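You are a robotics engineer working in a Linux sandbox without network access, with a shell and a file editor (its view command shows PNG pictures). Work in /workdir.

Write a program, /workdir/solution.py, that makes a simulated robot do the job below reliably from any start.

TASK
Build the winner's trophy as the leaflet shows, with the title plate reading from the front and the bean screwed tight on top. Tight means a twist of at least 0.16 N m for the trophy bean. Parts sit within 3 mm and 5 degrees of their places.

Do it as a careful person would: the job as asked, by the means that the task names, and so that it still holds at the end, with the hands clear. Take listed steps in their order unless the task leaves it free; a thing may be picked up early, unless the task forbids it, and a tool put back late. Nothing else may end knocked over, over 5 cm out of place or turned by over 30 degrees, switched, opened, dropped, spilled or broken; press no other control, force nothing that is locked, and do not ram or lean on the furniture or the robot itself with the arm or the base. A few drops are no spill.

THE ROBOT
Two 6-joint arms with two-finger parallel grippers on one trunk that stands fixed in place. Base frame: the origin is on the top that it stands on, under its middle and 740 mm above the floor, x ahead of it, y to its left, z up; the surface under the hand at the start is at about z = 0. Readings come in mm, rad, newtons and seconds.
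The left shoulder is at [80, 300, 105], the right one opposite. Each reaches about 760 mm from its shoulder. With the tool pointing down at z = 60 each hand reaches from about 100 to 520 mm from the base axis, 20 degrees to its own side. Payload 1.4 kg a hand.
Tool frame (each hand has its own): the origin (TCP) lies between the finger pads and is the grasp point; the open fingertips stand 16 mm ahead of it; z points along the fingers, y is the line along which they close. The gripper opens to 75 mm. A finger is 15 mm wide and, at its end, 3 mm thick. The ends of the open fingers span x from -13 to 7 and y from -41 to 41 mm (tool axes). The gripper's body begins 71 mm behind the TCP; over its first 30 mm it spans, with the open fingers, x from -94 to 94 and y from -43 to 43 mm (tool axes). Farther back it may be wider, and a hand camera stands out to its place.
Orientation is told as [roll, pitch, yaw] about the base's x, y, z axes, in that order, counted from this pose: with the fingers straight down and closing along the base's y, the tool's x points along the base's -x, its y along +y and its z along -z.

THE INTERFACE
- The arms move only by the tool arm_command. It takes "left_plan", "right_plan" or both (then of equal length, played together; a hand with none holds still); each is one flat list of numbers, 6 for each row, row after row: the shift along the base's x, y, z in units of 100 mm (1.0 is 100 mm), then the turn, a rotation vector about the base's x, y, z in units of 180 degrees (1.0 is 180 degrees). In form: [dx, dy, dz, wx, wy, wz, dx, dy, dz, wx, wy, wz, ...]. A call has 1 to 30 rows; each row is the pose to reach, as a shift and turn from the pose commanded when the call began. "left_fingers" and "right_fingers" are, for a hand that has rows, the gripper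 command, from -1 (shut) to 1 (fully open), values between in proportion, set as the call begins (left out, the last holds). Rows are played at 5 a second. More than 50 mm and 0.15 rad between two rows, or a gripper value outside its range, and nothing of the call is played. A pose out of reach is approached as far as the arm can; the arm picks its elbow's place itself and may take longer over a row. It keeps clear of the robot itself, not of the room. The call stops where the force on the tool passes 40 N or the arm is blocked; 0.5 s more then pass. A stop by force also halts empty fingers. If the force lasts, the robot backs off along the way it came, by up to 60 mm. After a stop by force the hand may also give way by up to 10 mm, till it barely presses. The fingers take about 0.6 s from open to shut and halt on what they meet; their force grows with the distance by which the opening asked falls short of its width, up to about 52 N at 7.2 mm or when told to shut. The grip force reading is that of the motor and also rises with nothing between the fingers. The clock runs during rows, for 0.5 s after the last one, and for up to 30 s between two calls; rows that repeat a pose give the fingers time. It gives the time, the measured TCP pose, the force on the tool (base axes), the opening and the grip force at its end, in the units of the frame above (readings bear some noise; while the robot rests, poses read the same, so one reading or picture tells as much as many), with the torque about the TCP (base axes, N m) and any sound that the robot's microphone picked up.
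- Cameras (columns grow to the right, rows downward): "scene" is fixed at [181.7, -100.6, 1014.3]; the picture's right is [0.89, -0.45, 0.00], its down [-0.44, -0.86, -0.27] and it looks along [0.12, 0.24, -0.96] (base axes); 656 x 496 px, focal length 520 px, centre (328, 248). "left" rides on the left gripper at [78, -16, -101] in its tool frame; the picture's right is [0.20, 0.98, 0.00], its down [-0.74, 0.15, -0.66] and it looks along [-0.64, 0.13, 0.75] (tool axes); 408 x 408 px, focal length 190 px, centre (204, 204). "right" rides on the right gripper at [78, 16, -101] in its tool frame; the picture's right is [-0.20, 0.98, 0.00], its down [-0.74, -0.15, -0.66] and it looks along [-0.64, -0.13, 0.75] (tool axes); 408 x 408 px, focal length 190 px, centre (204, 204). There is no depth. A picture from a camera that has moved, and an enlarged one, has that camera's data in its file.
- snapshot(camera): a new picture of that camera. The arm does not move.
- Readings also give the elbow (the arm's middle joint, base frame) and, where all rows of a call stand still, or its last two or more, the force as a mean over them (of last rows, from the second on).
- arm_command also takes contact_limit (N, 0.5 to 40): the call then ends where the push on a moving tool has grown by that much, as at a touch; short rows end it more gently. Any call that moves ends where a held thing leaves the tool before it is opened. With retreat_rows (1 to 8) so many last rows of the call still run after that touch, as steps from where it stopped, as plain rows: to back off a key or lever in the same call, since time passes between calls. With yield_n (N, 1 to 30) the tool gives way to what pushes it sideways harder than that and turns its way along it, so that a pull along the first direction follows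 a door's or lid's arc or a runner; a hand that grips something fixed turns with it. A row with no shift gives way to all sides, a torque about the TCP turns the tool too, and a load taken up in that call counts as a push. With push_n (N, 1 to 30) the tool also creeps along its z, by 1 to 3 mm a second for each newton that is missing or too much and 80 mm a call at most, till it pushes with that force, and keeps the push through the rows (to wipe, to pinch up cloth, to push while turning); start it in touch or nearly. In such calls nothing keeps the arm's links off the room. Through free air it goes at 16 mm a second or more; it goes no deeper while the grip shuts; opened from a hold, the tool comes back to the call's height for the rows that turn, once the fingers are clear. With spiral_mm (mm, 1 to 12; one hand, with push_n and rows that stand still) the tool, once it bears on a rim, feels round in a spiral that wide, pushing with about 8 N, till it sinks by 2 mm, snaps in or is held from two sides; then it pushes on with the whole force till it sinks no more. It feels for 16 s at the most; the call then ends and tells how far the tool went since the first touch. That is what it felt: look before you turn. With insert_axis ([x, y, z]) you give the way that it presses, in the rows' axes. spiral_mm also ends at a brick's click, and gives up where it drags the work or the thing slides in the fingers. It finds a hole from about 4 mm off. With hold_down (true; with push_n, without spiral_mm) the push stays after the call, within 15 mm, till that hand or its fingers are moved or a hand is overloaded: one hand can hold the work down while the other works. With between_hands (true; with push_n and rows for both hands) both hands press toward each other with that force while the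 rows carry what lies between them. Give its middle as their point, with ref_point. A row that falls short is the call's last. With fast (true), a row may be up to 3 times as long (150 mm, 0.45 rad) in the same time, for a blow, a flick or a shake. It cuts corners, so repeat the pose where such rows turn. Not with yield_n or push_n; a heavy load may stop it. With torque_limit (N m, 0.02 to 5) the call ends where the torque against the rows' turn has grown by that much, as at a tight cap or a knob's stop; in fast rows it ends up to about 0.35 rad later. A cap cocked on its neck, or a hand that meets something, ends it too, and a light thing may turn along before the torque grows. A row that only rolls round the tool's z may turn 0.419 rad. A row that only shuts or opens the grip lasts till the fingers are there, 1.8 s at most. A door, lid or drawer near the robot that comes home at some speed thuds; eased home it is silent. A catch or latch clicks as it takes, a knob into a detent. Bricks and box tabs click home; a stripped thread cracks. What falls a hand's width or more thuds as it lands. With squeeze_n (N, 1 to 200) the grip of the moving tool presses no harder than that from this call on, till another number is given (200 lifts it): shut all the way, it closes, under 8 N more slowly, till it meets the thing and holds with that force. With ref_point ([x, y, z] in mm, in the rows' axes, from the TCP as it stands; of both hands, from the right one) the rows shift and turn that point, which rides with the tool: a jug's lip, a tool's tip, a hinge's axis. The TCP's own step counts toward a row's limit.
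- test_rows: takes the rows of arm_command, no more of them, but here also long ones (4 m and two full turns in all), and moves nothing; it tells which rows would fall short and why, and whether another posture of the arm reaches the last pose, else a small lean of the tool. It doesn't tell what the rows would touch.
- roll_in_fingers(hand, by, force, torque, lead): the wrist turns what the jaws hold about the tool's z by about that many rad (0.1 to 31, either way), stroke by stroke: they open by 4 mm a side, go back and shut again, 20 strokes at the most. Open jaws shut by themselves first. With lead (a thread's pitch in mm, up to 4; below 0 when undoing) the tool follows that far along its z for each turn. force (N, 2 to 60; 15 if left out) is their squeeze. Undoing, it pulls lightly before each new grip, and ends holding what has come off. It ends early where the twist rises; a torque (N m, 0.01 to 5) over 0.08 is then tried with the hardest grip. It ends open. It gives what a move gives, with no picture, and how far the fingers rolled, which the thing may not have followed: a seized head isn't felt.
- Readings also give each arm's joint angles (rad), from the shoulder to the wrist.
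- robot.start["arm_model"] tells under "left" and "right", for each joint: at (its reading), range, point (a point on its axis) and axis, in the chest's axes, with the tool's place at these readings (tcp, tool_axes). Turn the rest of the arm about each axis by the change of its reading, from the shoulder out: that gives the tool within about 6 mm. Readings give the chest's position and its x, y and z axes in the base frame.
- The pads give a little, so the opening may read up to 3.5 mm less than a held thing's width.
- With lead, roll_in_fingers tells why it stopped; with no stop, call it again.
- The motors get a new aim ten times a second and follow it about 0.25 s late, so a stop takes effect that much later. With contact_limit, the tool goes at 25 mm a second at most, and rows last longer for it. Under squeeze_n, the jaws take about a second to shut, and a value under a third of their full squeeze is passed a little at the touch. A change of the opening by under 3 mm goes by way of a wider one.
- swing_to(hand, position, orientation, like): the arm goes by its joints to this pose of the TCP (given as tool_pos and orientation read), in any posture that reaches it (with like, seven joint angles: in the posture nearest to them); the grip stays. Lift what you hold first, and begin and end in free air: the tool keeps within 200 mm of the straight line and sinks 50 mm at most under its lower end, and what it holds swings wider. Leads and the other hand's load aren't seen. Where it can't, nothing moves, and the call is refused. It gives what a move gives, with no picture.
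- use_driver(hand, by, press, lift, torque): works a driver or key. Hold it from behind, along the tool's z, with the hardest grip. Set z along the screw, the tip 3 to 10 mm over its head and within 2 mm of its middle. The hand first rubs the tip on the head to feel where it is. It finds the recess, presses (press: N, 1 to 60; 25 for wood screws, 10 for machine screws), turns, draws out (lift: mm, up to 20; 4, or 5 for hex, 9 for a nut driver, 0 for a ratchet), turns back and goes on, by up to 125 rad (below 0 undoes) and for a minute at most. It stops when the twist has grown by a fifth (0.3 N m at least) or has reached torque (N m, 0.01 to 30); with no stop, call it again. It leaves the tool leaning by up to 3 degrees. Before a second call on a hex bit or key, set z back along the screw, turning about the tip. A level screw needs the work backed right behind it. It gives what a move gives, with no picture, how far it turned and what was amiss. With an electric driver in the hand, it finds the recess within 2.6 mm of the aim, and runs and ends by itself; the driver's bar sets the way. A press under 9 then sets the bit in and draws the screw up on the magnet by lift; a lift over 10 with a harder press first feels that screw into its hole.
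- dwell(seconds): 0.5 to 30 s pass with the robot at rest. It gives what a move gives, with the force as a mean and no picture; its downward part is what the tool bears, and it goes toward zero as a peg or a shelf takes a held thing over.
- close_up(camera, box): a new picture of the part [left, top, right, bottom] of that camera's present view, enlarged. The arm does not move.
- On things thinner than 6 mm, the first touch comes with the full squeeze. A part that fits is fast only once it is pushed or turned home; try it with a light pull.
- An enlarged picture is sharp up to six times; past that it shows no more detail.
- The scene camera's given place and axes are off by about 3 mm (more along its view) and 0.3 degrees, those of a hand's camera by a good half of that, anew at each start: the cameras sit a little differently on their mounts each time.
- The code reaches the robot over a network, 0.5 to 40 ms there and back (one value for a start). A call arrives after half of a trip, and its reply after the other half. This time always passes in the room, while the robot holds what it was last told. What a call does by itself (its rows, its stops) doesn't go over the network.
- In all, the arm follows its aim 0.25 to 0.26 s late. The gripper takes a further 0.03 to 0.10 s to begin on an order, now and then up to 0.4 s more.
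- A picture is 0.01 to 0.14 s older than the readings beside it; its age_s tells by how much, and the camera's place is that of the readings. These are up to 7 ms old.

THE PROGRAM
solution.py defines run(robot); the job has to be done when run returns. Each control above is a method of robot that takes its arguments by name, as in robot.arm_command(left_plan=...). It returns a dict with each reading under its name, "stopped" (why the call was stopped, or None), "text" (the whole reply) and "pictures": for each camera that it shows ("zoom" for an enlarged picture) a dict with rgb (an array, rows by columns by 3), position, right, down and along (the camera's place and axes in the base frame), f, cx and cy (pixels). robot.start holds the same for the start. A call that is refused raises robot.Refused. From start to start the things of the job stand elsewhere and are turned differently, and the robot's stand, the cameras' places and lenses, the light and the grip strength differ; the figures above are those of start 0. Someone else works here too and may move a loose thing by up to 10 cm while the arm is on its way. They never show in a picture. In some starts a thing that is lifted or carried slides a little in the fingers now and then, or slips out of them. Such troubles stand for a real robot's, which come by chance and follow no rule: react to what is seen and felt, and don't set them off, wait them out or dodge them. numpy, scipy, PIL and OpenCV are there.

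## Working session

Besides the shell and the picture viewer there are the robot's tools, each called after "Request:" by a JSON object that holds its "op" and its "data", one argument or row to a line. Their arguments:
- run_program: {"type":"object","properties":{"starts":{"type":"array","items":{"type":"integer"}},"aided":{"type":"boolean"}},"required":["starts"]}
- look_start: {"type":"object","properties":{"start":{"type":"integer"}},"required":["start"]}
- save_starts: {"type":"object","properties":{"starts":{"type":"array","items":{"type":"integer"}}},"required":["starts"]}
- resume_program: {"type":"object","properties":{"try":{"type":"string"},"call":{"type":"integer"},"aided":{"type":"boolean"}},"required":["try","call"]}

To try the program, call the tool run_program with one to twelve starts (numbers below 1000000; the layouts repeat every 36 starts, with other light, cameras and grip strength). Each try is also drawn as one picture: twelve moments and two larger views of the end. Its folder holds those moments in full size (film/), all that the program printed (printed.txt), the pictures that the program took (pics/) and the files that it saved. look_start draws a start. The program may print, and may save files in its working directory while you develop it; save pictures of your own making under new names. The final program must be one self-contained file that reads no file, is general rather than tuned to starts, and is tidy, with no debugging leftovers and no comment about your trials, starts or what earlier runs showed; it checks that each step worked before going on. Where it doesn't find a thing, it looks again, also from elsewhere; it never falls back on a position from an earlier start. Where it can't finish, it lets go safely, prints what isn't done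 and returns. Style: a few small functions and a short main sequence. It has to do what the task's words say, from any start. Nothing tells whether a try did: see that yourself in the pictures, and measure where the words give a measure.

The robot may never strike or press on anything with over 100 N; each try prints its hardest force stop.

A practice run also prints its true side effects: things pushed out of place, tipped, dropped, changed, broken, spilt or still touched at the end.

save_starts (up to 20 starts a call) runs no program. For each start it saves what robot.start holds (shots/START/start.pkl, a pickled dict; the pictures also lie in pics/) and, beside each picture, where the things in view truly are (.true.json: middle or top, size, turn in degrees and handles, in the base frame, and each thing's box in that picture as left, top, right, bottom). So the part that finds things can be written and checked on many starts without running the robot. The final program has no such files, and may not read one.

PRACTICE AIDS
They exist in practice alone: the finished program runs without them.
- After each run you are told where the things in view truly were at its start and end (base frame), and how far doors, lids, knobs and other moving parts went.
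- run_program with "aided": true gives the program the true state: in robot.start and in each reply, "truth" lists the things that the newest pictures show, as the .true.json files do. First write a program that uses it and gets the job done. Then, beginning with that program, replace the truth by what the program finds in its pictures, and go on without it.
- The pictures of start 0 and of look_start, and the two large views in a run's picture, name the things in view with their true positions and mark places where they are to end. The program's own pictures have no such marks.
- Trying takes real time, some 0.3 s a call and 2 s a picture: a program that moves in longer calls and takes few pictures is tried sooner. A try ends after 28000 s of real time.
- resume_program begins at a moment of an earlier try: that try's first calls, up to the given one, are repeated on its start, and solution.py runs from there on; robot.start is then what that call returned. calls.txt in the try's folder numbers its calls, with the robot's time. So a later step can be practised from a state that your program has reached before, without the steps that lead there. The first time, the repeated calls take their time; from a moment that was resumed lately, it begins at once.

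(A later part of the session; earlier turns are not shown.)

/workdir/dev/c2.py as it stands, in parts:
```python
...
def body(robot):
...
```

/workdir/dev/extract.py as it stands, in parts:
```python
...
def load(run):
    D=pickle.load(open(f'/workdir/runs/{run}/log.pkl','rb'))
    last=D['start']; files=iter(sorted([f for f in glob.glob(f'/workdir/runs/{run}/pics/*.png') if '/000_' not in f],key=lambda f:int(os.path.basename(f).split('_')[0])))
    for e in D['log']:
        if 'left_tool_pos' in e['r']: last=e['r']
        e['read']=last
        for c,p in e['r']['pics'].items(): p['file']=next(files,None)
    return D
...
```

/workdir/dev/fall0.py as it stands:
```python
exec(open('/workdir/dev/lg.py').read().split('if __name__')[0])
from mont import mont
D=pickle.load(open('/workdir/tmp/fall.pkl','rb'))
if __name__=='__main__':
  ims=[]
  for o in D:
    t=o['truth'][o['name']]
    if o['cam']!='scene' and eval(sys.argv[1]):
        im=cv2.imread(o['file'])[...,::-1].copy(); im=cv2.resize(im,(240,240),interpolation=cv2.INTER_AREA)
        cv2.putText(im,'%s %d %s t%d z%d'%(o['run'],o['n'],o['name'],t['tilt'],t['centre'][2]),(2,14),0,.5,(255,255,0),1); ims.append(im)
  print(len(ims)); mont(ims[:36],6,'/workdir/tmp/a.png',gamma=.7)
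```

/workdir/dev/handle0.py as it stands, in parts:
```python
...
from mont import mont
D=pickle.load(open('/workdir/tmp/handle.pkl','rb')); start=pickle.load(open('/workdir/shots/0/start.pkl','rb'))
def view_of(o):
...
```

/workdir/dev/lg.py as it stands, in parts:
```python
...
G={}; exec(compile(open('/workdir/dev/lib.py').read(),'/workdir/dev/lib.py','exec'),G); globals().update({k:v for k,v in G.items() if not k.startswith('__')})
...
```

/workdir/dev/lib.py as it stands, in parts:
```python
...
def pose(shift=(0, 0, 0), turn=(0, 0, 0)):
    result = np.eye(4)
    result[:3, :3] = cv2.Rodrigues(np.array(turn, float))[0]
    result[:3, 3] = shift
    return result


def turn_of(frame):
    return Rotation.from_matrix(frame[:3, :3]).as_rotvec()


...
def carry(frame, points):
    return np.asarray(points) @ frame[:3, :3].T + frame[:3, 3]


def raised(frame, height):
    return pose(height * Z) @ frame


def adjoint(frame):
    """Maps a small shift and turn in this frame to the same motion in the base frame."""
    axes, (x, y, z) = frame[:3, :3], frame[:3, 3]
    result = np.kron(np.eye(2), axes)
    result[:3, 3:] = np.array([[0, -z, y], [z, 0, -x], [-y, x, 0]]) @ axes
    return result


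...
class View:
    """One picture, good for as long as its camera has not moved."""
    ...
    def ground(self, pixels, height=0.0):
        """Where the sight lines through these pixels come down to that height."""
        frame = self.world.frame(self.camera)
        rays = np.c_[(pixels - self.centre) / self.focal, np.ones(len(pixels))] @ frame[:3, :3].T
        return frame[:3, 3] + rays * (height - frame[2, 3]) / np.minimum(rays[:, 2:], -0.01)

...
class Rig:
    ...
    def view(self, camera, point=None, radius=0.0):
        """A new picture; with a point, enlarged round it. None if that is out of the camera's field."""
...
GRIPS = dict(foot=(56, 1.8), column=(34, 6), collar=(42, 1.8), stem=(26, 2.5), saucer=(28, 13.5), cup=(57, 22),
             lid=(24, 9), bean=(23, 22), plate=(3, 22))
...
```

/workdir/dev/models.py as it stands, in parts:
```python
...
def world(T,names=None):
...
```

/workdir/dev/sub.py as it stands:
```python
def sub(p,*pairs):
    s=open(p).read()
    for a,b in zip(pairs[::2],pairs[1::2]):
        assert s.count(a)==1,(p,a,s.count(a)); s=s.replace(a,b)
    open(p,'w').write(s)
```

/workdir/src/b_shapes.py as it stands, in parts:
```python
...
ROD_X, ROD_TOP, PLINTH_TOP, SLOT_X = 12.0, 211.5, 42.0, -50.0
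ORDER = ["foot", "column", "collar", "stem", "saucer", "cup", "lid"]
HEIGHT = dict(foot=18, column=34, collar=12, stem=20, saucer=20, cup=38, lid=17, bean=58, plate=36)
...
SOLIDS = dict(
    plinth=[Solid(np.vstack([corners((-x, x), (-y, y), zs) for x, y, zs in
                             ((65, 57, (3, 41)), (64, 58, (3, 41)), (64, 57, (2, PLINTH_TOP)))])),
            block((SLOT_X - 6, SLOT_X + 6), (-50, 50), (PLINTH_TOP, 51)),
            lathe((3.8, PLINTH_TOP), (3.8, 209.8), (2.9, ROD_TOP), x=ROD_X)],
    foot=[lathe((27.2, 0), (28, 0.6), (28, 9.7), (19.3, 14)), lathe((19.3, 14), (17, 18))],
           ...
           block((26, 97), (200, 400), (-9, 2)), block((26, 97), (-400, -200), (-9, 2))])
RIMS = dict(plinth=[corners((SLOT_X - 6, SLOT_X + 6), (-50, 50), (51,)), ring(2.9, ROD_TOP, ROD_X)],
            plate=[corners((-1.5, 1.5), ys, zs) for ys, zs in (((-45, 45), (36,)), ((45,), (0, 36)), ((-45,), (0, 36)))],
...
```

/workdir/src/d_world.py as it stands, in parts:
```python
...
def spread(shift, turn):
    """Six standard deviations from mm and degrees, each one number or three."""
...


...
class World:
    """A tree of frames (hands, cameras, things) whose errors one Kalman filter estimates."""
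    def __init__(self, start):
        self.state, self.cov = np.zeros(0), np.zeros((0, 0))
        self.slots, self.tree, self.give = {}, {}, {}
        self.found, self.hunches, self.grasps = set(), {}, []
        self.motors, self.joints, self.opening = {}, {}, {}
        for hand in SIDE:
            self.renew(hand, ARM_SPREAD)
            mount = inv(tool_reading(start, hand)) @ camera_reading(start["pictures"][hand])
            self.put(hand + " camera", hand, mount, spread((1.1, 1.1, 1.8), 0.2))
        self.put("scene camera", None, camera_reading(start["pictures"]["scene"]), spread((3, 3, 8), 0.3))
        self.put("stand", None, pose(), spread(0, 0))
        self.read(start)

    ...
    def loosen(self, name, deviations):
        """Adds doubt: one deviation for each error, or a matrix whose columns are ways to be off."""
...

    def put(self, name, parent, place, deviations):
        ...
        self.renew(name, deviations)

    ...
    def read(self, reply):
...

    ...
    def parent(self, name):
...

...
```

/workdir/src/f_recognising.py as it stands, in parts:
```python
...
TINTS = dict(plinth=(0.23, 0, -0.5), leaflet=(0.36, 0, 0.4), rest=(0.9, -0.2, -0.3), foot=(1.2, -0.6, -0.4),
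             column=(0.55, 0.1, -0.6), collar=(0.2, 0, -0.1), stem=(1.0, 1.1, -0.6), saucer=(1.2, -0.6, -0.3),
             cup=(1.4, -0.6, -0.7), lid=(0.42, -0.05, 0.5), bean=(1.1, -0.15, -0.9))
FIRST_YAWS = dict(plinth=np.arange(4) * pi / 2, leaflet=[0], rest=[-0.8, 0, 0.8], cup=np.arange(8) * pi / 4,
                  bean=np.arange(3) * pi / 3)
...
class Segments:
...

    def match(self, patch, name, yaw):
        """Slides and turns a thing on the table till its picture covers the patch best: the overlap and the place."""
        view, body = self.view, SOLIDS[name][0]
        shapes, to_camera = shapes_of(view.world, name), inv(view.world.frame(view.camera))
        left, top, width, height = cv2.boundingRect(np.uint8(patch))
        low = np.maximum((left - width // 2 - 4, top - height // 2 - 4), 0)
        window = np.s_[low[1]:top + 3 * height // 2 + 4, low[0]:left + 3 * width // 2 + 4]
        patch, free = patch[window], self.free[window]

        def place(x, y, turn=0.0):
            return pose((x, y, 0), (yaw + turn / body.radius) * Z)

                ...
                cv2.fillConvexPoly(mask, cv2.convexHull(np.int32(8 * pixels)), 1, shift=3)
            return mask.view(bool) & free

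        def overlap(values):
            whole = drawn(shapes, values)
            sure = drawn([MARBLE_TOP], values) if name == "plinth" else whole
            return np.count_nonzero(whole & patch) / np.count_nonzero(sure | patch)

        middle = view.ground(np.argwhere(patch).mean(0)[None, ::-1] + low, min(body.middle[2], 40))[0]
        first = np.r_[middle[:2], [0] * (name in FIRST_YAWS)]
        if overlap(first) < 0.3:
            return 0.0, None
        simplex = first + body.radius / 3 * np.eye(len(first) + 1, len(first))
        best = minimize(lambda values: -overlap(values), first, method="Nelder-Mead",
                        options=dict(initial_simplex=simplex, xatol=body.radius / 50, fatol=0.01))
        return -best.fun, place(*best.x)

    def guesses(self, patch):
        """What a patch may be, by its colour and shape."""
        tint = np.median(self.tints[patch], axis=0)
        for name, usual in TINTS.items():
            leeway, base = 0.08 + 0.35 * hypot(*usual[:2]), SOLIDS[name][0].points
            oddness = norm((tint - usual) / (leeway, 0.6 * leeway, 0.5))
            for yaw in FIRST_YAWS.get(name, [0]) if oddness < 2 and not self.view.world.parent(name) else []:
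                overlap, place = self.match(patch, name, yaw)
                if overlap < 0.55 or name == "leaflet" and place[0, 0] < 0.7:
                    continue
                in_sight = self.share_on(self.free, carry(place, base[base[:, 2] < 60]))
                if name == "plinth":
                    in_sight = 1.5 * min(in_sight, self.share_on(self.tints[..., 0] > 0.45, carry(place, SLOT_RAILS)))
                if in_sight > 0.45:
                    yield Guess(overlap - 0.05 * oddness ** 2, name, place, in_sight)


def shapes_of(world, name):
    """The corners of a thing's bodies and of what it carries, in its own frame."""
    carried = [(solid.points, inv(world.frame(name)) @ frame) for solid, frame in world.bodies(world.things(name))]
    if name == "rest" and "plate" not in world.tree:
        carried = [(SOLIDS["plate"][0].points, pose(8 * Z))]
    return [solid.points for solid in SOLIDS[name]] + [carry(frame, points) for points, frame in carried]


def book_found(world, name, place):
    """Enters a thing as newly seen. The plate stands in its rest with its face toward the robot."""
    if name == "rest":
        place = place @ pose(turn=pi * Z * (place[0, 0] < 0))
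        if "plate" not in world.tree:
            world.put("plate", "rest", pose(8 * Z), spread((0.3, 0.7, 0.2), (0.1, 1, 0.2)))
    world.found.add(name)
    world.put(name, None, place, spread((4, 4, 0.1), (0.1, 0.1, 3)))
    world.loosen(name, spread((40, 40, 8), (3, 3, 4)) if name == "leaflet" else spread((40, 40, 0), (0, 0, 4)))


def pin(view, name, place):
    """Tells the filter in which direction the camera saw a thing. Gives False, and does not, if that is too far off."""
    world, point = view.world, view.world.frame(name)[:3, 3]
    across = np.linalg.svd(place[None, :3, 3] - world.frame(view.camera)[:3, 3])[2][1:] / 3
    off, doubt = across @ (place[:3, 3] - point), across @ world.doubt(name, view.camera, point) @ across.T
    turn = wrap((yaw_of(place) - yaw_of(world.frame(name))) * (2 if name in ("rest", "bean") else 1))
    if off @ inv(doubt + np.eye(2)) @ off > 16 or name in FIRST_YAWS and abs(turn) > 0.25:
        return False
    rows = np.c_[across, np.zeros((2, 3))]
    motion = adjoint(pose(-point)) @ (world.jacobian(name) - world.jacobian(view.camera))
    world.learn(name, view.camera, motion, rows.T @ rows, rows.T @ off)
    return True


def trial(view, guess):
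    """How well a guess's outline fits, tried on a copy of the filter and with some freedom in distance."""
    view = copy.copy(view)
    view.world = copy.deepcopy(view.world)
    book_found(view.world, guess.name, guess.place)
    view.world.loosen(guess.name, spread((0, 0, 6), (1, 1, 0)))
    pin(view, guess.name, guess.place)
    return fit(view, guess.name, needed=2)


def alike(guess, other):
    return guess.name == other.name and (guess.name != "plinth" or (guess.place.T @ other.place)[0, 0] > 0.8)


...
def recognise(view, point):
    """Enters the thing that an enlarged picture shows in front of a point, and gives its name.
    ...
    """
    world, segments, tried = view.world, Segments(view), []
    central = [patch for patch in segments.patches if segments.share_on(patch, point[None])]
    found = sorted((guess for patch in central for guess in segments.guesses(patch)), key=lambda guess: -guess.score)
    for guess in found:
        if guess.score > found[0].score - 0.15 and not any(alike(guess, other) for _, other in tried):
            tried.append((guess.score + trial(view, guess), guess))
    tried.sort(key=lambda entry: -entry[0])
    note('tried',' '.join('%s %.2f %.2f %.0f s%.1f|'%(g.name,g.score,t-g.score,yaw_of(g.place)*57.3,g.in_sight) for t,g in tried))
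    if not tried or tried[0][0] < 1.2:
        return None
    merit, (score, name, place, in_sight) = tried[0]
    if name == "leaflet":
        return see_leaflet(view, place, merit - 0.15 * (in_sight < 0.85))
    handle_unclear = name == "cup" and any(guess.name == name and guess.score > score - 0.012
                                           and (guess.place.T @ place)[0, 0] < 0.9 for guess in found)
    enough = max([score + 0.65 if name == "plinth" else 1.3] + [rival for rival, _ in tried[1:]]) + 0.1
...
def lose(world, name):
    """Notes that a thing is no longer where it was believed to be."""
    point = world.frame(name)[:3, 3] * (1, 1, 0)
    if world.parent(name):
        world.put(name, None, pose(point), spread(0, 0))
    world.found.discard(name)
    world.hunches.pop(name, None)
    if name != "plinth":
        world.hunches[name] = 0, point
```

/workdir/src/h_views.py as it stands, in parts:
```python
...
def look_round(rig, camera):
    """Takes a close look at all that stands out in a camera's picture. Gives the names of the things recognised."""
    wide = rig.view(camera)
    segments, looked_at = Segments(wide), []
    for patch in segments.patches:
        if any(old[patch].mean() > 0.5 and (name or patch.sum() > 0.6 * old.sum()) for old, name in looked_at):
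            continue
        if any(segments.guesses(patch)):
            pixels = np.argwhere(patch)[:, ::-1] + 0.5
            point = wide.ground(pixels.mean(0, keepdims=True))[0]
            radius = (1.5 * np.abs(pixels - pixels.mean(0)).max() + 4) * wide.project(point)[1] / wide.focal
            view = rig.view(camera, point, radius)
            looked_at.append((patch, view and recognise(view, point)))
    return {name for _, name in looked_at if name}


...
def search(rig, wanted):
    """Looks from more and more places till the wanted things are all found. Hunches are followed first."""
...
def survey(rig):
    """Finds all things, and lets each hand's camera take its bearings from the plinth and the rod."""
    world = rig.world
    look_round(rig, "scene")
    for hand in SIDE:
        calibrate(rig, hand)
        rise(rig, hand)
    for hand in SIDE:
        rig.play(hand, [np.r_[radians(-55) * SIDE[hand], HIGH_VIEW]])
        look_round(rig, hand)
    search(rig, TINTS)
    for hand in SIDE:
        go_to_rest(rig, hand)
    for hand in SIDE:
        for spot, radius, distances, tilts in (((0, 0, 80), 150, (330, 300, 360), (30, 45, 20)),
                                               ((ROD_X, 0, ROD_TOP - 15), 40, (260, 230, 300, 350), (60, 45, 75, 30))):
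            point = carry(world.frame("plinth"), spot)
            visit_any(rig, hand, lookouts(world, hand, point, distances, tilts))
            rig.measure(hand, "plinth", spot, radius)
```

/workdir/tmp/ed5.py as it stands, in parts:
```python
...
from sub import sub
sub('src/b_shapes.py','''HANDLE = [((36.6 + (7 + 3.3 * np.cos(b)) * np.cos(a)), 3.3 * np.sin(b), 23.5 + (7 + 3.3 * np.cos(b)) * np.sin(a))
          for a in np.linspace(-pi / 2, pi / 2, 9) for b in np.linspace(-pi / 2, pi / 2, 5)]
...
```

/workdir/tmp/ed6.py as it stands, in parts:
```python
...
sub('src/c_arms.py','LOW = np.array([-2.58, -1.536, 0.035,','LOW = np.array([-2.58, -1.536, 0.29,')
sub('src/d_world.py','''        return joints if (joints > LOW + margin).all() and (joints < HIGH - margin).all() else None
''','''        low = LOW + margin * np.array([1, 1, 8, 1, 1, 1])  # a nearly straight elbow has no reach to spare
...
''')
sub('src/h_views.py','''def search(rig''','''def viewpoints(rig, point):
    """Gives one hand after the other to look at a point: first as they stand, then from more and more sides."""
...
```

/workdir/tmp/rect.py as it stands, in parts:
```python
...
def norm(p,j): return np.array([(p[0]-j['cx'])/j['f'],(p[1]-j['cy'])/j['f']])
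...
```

View /workdir/tmp/a.png

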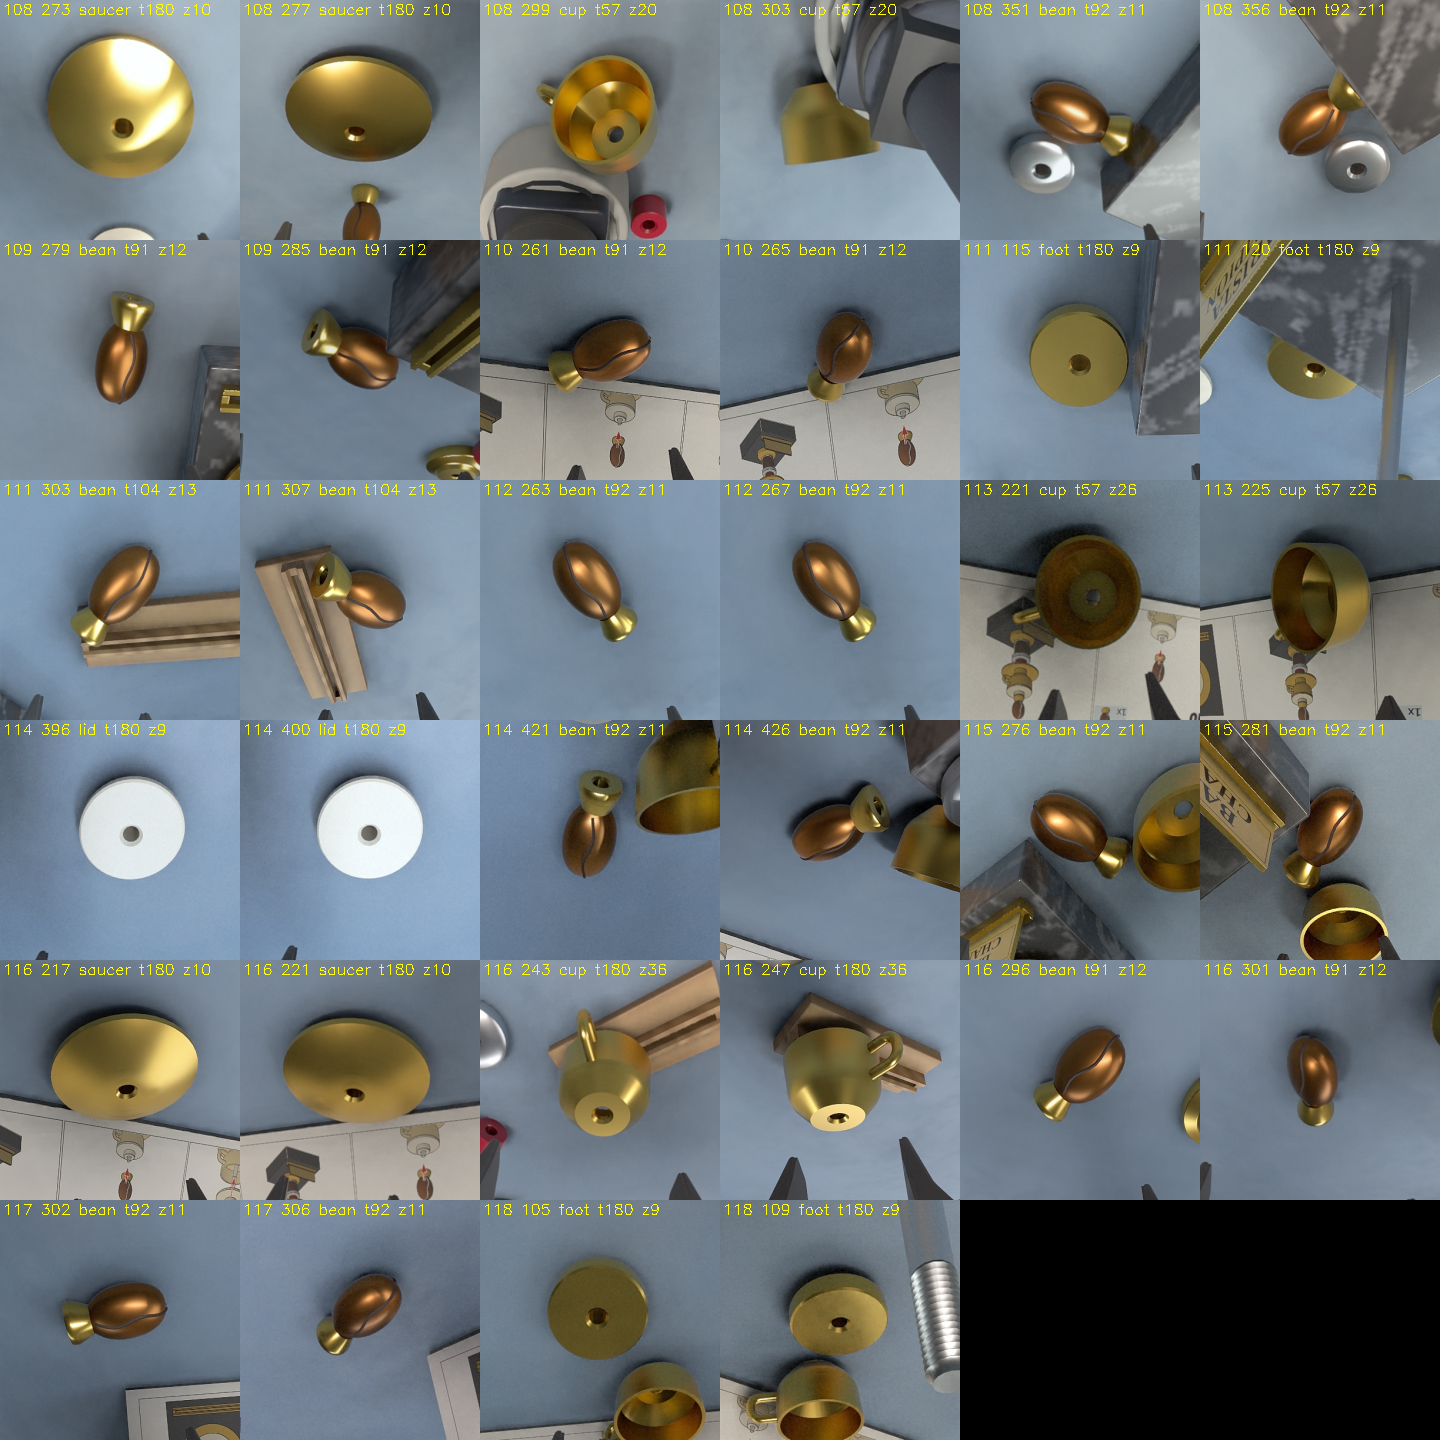

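```bash
cd /workdir && python - <<'E'
import sys; sys.path.insert(0,'dev')
from sub import sub
sub('src/b_shapes.py','''RIMS = dict(plinth''','''RIMS = dict(plinth''')
s=open('src/b_shapes.py').read().rstrip('\n')
s+='''


def toppled(name, turn, middle=0.0, spin=0.0):
    """A part turned over on level ground, with the point of its axis at the middle height over the origin."""
    frame = pose(turn=turn * Y) @ pose(-middle * Z, spin * Z)
    return raised(frame, -min(carry(frame, solid.points)[:, 2].min() for solid in SOLIDS[name]))


# How a part may come to lie after a fall. The column, the collar and the stem look alike from both ends.
LIES = dict({name: toppled(name, pi) for name in ("foot", "saucer", "cup", "lid")}, column=toppled("column", pi / 2, 17),
            stem=toppled("stem", pi / 2, 10), bean=toppled("bean", pi / 2, 33, pi / 2), plate=toppled("plate", pi / 2, 18))

'''
open('src/b_shapes.py','w').write(s)
sub('src/d_world.py','''        self.found, self.hunches, self.grasps = set(), {}, []''','''        self.found, self.lost, self.lying, self.hunches, self.grasps = set(), set(), set(), {}, []''')
sub('src/f_recognising.py','''bean=(1.1, -0.15, -0.9))''','''bean=(1.1, -0.15, -0.9), plate=(1.1, -0.6, 0))''',
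'''    def match(self, patch, name, yaw):
        """Slides and turns a thing on the table till its picture covers the patch best: the overlap and the place."""''',
'''    def match(self, patch, name, stance, turning):
        """Slides and turns a thing till its picture covers the patch best: the overlap and the place."""''',
'''            return pose((x, y, 0), (yaw + turn / body.radius) * Z)''','''            return pose((x, y, 0), turn / body.radius * Z) @ stance''',
'''        middle = view.ground(np.argwhere(patch).mean(0)[None, ::-1] + low, min(body.middle[2], 40))[0]
        first = np.r_[middle[:2], [0] * (name in FIRST_YAWS)]''','''        height = 40 if name == "leaflet" else carry(stance, body.middle)[2]
        first = np.r_[view.ground(np.argwhere(patch).mean(0)[None, ::-1] + low, height)[0, :2], [0] * turning]''',
'''        tint = np.median(self.tints[patch], axis=0)
''','''        world, tint = self.view.world, np.median(self.tints[patch], axis=0)
        spot = self.view.ground(np.argwhere(patch).mean(0)[None, ::-1], PLINTH_TOP + 10)[0]
''',
'''            for yaw in FIRST_YAWS.get(name, [0]) if oddness < 2 and not self.view.world.parent(name) else []:
                overlap, place = self.match(patch, name, yaw)
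''','''            for stance, turning in stances(world, name, spot) if oddness < 2 and not world.parent(name) else []:
                overlap, place = self.match(patch, name, stance, turning)
''',
'''def shapes_of(world, name):''','''def stances(world, name, spot):
    """The poses in which a thing is looked for, but for its place, each with whether its yaw shows.

    A part that was lost may have fallen over, and may lie on the plinth.
    """
    standing = [(pose(turn=yaw * Z), name in FIRST_YAWS) for yaw in FIRST_YAWS.get(name, [0]) if name != "plate"]
    if name not in world.lost:
        return standing
    yaws = dict(cup=8, bean=8, column=4, stem=4, plate=4).get(name, int(name in LIES))
    lying = [(pose(turn=count * pi / 4 * Z) @ LIES[name], yaws > 1) for count in range(yaws)]
    aside = (np.abs(carry(inv(world.frame("plinth")), spot)[:2]) > (70, 63)).any()
    return [(raised(frame, height), turning) for frame, turning in standing + lying
            for height in (0, PLINTH_TOP)[:2 - aside]]


def shapes_of(world, name):''',
'''    world.found.add(name)
    world.put(name, None, place, spread((4, 4, 0.1), (0.1, 0.1, 3)))
    world.loosen(name, spread((40, 40, 8), (3, 3, 4)) if name == "leaflet" else spread((40, 40, 0), (0, 0, 4)))
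''','''    book_loose(world, name, place)
    world.loosen(name, spread((40, 40, 8), (3, 3, 4)) if name == "leaflet" else level(place, (40, 40, 0), (0, 0, 4)))
''',
'''def book_found(world, name, place):''','''def level(place, shift, turn):
    """Ways in which a thing may be off, given along the base's axes."""
    return adjoint(pose(turn=-turn_of(place))) * spread(shift, turn)


def book_loose(world, name, place):
    world.found.add(name)
    world.lost.discard(name)
    world.lying = world.lying | {name} if place[2, 2] < 0.7 else world.lying - {name}
    world.put(name, None, place, level(place, (4, 4, 0.1), (0.1, 0.1, 3)))


def book_found(world, name, place):''',
'''    view.world.loosen(guess.name, spread((0, 0, 6), (1, 1, 0)))''','''    view.world.loosen(guess.name, level(guess.place, (0, 0, 6), (1, 1, 0)))''',
'''    return guess.name == other.name and (guess.name != "plinth" or (guess.place.T @ other.place)[0, 0] > 0.8)''',
'''    turn = guess.place.T @ other.place
    lean = abs(turn[2, 2]) if guess.name in ("column", "stem", "plate") else turn[2, 2]
    return (guess.name == other.name and lean > 0.8 and abs(guess.place - other.place)[2, 3] < 1
            and (guess.name != "plinth" or turn[0, 0] > 0.8))''',
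'''    turn = guess.place.T @ other.place
''','''    turn = inv(guess.place) @ other.place
''',
'''    if name != "plinth":
        world.hunches[name] = 0, point''','''    world.lying.discard(name)
    if name != "plinth":
        world.hunches[name] = 0, point
    if name in HEIGHT:
        world.lost.add(name)''',
'''        if any(old''' if False else '''def pin(view''','''def pin(view''')
sub('src/h_views.py','''    search(rig, TINTS)''','''    search(rig, ["plinth", "leaflet", "rest", *ORDER, "bean"])''',
'''        if any(old[patch].mean() > 0.5 and (name or patch.sum() > 0.6 * old.sum()) for old, name in looked_at):
            continue''','''        if any(old[patch].mean() > 0.5 and (name and not rig.world.lost or patch.sum() > 0.6 * old.sum())
               for old, name in looked_at):
            continue''')
E
dev/build.sh; cat > dev/fall1.py <<'E'
exec(open('/workdir/dev/fall0.py').read().split("if __name__=='__main__'")[0])
import time
from layouts import layout
start=pickle.load(open('/workdir/shots/0/start.pkl','rb')); NOTE=[]
G['note']=lambda *a: NOTE.append(a[1])
def view_of(o):
    w=World(start); w.read(o['r'])
    for n,(par,F) in o['tree'].items():
        if n in SOLIDS or 'camera' in n:
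            if n in GRIPS and par is None and n!=o['name'] and norm(F[:2,3]-o['truth'].get(n,{'centre':[9e3,0]})['centre'][:2])>25: continue
            w.put(n,None,F,spread(0,0) if 'camera' in n else spread((2,2,1),(.2,.2,1))); w.found.add(n)
    w.loosen(o['cam']+' camera',spread(1.5,.2))
    lose(w,o['name'])
    return View(w,o['cam'],dict(o['pic'],rgb=cv2.imread(o['file'])[...,::-1].copy()))
if __name__=='__main__':
  good=tot=0
  for o in D:
    t=o['truth'][o['name']]; name=o['name']
    if not eval(sys.argv[1]): continue
    v=view_of(o); w=v.world; t0=time.time(); P=np.array(t['centre'],float); P=P+(P-w.frame(v.camera)[:3,3])*0
    r=recognise(v,P); F=w.frame(name); mid=carry(F,(0,0,HEIGHT[name]/2))
    tilt=acos(np.clip(F[2,2],-1,1))*57.3; tt=t['tilt']
    if name in('column','stem','collar') and tt>170: tt=0
    ok=r==name and abs(tilt-tt)<20 and norm(mid-t['centre'])<(18 if name=='cup' else 12)
    tot+=1; good+=ok
    print('%-5s'%('ok' if ok else 'WRONG' if r==name else '-'),o['run'],o['n'],o['cam'][0],name,'t%d z%d'%(t['tilt'],t['centre'][2]),'->',r,'t%.0f e%.0f'%(tilt,norm(mid-t['centre'])) if r==name else '','%.0fs'%(time.time()-t0),NOTE[-1][:110],flush=True)
  print(good,tot)
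E
sed -i "s/' '.join('%s %.2f %.2f %.0f s%.1f|'%(g.name,g.score,t-g.score,yaw_of(g.place)\*57.3,g.in_sight)/' '.join('%s%s %.2f %.2f %.0f s%.1f|'%(g.name,'~'*int(g.place[2,2]<.7)+'^'*int(carry(g.place,SOLIDS[g.name][0].points)[:,2].min()>35),g.score,t-g.score,yaw_of(g.place)*57.3,g.in_sight)/" src/f_recognising.py; dev/build.sh; export OMP_NUM_THREADS=1; (python dev/fall1.py "name in('foot','lid','saucer','cup') and t['centre'][2]<40 and t['tilt'] in (0,1,179,180)" > tmp/f1.txt &  python dev/fall1.py "name in('bean','stem','column','collar','plate') and (t['centre'][2]<60 )" > tmp/f2.txt; wait); cut -c1-150 tmp/f1.txt
```

```text
-     108 164 s foot t0 z9 -> None  1s foot~ 0.98 0.91 180 s1.0| foot 0.98 0.91 0 s1.0|
-     108 167 r foot t0 z9 -> None  1s foot 0.96 0.92 0 s1.0| foot~ 0.89 0.93 180 s1.0|
-     108 171 l foot t0 z9 -> None  1s foot 0.94 0.90 0 s1.0| foot~ 0.87 0.91 180 s1.0|
ok    108 269 s saucer t180 z10 -> saucer t180 e0 1s saucer~ 0.99 1.00 180 s1.0| saucer 0.99 0.82 0 s1.0|
ok    108 273 r saucer t180 z10 -> saucer t180 e2 1s saucer~ 0.98 1.00 180 s1.0| saucer 0.98 0.79 0 s1.0|
ok    108 277 l saucer t180 z10 -> saucer t180 e2 1s saucer~ 0.90 0.94 180 s1.0| saucer 0.90 0.67 0 s1.0| cup 0.84 0.20 25 s1.0|
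-     108 321 s lid t0 z9 -> None  0s lid~ 0.91 1.00 180 s1.0| lid 0.91 0.93 0 s1.0|
-     108 325 r lid t0 z9 -> None  0s lid~ 0.94 1.00 180 s1.0| lid 0.98 0.86 0 s1.0|
-     108 329 l lid t0 z9 -> None  0s lid~ 0.94 1.00 180 s1.0| lid 0.98 0.90 0 s1.0|
-     109 113 s foot t0 z9 -> None  0s 
-     109 116 r foot t0 z9 -> None  1s foot 0.98 0.88 0 s1.0| foot~ 0.95 0.85 180 s1.0|
-     109 120 r foot t0 z9 -> None  1s foot 0.99 0.88 0 s1.0| foot~ 0.95 0.88 180 s1.0|
-     109 222 s cup t0 z19 -> None  2s cup~ 0.92 0.63 -57 s1.0| cup 0.97 0.56 -50 s1.0|
-     109 225 r cup t0 z19 -> None  2s cup 0.54 0.39 -61 s1.0| saucer 0.55 0.29 0 s1.0| rest 0.59 0.25 69 s1.0|
ok    109 230 l cup t0 z19 -> cup t0 e14 1s cup 0.92 0.84 -50 s1.0| cup~ 0.81 0.36 -50 s1.0|
ok    111 111 s foot t180 z9 -> foot t180 e2 1s foot~ 0.91 0.87 180 s1.0| plinth 0.81 0.76 -0 s0.6| foot 0.92 0.48 0 s1.0| cup 0.78 0.52 -47 s1.0| pli
ok    111 115 r foot t180 z9 -> foot t180 e2 1s foot~ 0.98 0.85 180 s1.0| foot 0.96 0.40 0 s1.0|
-     111 120 l foot t180 z9 -> None  0s rest 0.38 0.48 -49 s0.6|
ok    111 245 s cup t0 z19 -> cup t0 e4 1s cup 0.93 0.91 -179 s1.0| cup~ 0.87 0.51 -180 s1.0|
ok    111 248 r cup t0 z19 -> cup t0 e6 2s cup 0.95 0.89 -179 s1.0| cup~ 0.82 0.61 -177 s1.0|
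ok    111 253 l cup t0 z19 -> cup t0 e7 1s cup 0.97 0.78 -180 s1.0| cup~ 0.87 0.40 180 s1.0|
-     112 180 s saucer t1 z10 -> None  1s saucer~ 0.97 1.00 180 s1.0| saucer 0.97 0.91 0 s1.0|
-     112 184 r saucer t1 z10 -> None  1s saucer~ 0.98 0.95 180 s1.0| saucer 0.98 0.89 0 s1.0|
-     112 189 l saucer t1 z10 -> None  0s 
ok    112 207 s cup t0 z19 -> cup t0 e12 2s cup 0.94 0.86 -91 s1.0| cup~ 0.89 0.44 -99 s1.0|
ok    112 210 l cup t0 z19 -> cup t0 e11 2s cup 0.95 0.88 -93 s1.0| cup~ 0.84 0.40 -98 s1.0|
ok    112 214 r cup t0 z19 -> cup t0 e10 1s cup 0.95 0.62 -92 s1.0| cup~ 0.85 0.45 -94 s1.0|
-     113 99 s foot t0 z9 -> None  1s foot 0.97 0.90 0 s1.0| foot~ 0.97 0.90 180 s1.0| cup 0.84 0.42 -14 s1.0|
-     113 102 r foot t0 z9 -> None  1s foot~ 0.94 0.94 180 s1.0| foot 0.98 0.81 0 s1.0|
-     113 107 l foot t0 z9 -> None  1s foot 0.97 0.93 0 s1.0| foot~ 0.93 0.95 180 s1.0|
-     114 241 s foot t180 z9 -> None  0s 
-     114 393 s lid t180 z9 -> None  0s 
ok    114 396 l lid t180 z9 -> lid t179 e8 1s lid~ 0.98 1.00 180 s1.0| lid 0.92 0.78 0 s1.0|
ok    114 400 l lid t180 z9 -> lid t179 e8 1s lid~ 0.98 0.97 180 s1.0| lid 0.92 0.75 0 s1.0|
-     115 218 s cup t0 z19 -> None  2s cup 0.92 0.85 56 s1.0| cup~ 0.90 0.84 60 s1.0|
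ok    115 222 l cup t0 z19 -> cup t0 e12 2s cup 0.95 0.90 57 s1.0| cup~ 0.85 0.54 62 s1.0|
-     115 227 r cup t0 z19 -> None  1s rest 0.57 0.29 -0 s0.5|
ok    116 214 s saucer t180 z10 -> saucer t180 e4 1s saucer~ 0.97 1.00 180 s1.0| saucer 0.98 0.77 0 s1.0|
ok    116 217 r saucer t180 z10 -> saucer t180 e4 1s saucer~ 0.97 0.94 180 s1.0| saucer 0.96 0.61 0 s1.0|
ok    116 221 l saucer t180 z10 -> saucer t180 e2 1s saucer~ 0.97 0.88 180 s1.0| saucer 0.97 0.63 0 s1.0|
-     116 239 s cup t180 z36 -> rest  2s rest 0.82 0.61 11 s1.0|
-     116 243 l cup t180 z36 -> None  1s rest 0.77 0.56 11 s0.6|
-     116 247 r cup t180 z36 -> None  2s cup~ 0.63 0.75 145 s1.0| rest 0.56 0.46 11 s1.0| cup 0.68 0.17 140 s1.0| saucer 0.57 0.22 0 s1.0|
-     116 266 s lid t0 z9 -> None  0s lid~ 0.99 1.00 180 s0.5| lid 0.98 0.84 0 s0.5|
-     116 269 r lid t0 z9 -> None  1s lid~ 0.65 1.00 180 s1.0| lid 0.67 0.89 0 s1.0| rest 0.60 0.11 14 s1.0|
-     116 273 r lid t0 z9 -> None  1s lid~ 0.65 1.00 180 s1.0| lid 0.67 0.89 0 s1.0| rest 0.60 0.12 14 s1.0|
ok    117 114 s foot t0 z9 -> foot t0 e2 2s foot 0.98 0.75 0 s1.0| foot~ 0.99 0.41 180 s1.0| cup 0.85 0.32 -19 s1.0|
-     117 118 r foot t0 z9 -> None  1s foot 0.99 0.81 0 s1.0| foot~ 0.95 0.77 180 s1.0|
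-     117 122 l foot t0 z9 -> None  1s foot 0.96 0.92 0 s1.0| foot~ 0.91 0.91 180 s1.0|
-     117 274 s lid t0 z9 -> None  0s 
-     117 277 l lid t0 z9 -> None  0s 
-     117 281 r lid t0 z9 -> None  0s 
ok    118 102 s foot t180 z9 -> foot t180 e5 1s foot~ 0.95 0.82 180 s1.0| foot 0.95 0.53 0 s1.0| cup 0.85 0.49 27 s1.0|
ok    118 105 l foot t180 z9 -> foot t180 e6 1s foot~ 0.95 0.91 180 s1.0| foot 0.93 0.48 0 s1.0|
ok    118 109 r foot t180 z9 -> foot t180 e8 1s foot~ 0.98 0.95 180 s1.0| foot 0.97 0.59 0 s1.0|
-     118 209 s saucer t0 z10 -> None  1s saucer~ 0.64 0.97 180 s1.0| saucer 0.64 0.90 0 s1.0|
WRONG 118 213 r saucer t0 z10 -> saucer t180 e4 1s saucer~ 0.66 1.00 180 s1.0| saucer 0.66 0.85 0 s1.0|
-     118 218 l saucer t0 z10 -> None  1s saucer~ 0.67 0.99 180 s1.0| saucer 0.68 0.95 0 s1.0| cup 0.55 0.24 175 s1.0|
WRONG 118 241 s lid t0 z9 -> lid t180 e5 1s lid~ 0.99 1.00 180 s1.0| lid 0.98 0.84 0 s1.0|
WRONG 118 244 r lid t0 z9 -> lid t179 e8 1s lid~ 0.93 1.00 180 s1.0| lid 0.98 0.85 0 s1.0|
-     118 248 l lid t0 z9 -> None  1s lid~ 0.90 0.95 180 s1.0| lid 0.98 0.85 0 s1.0|
22 61
```

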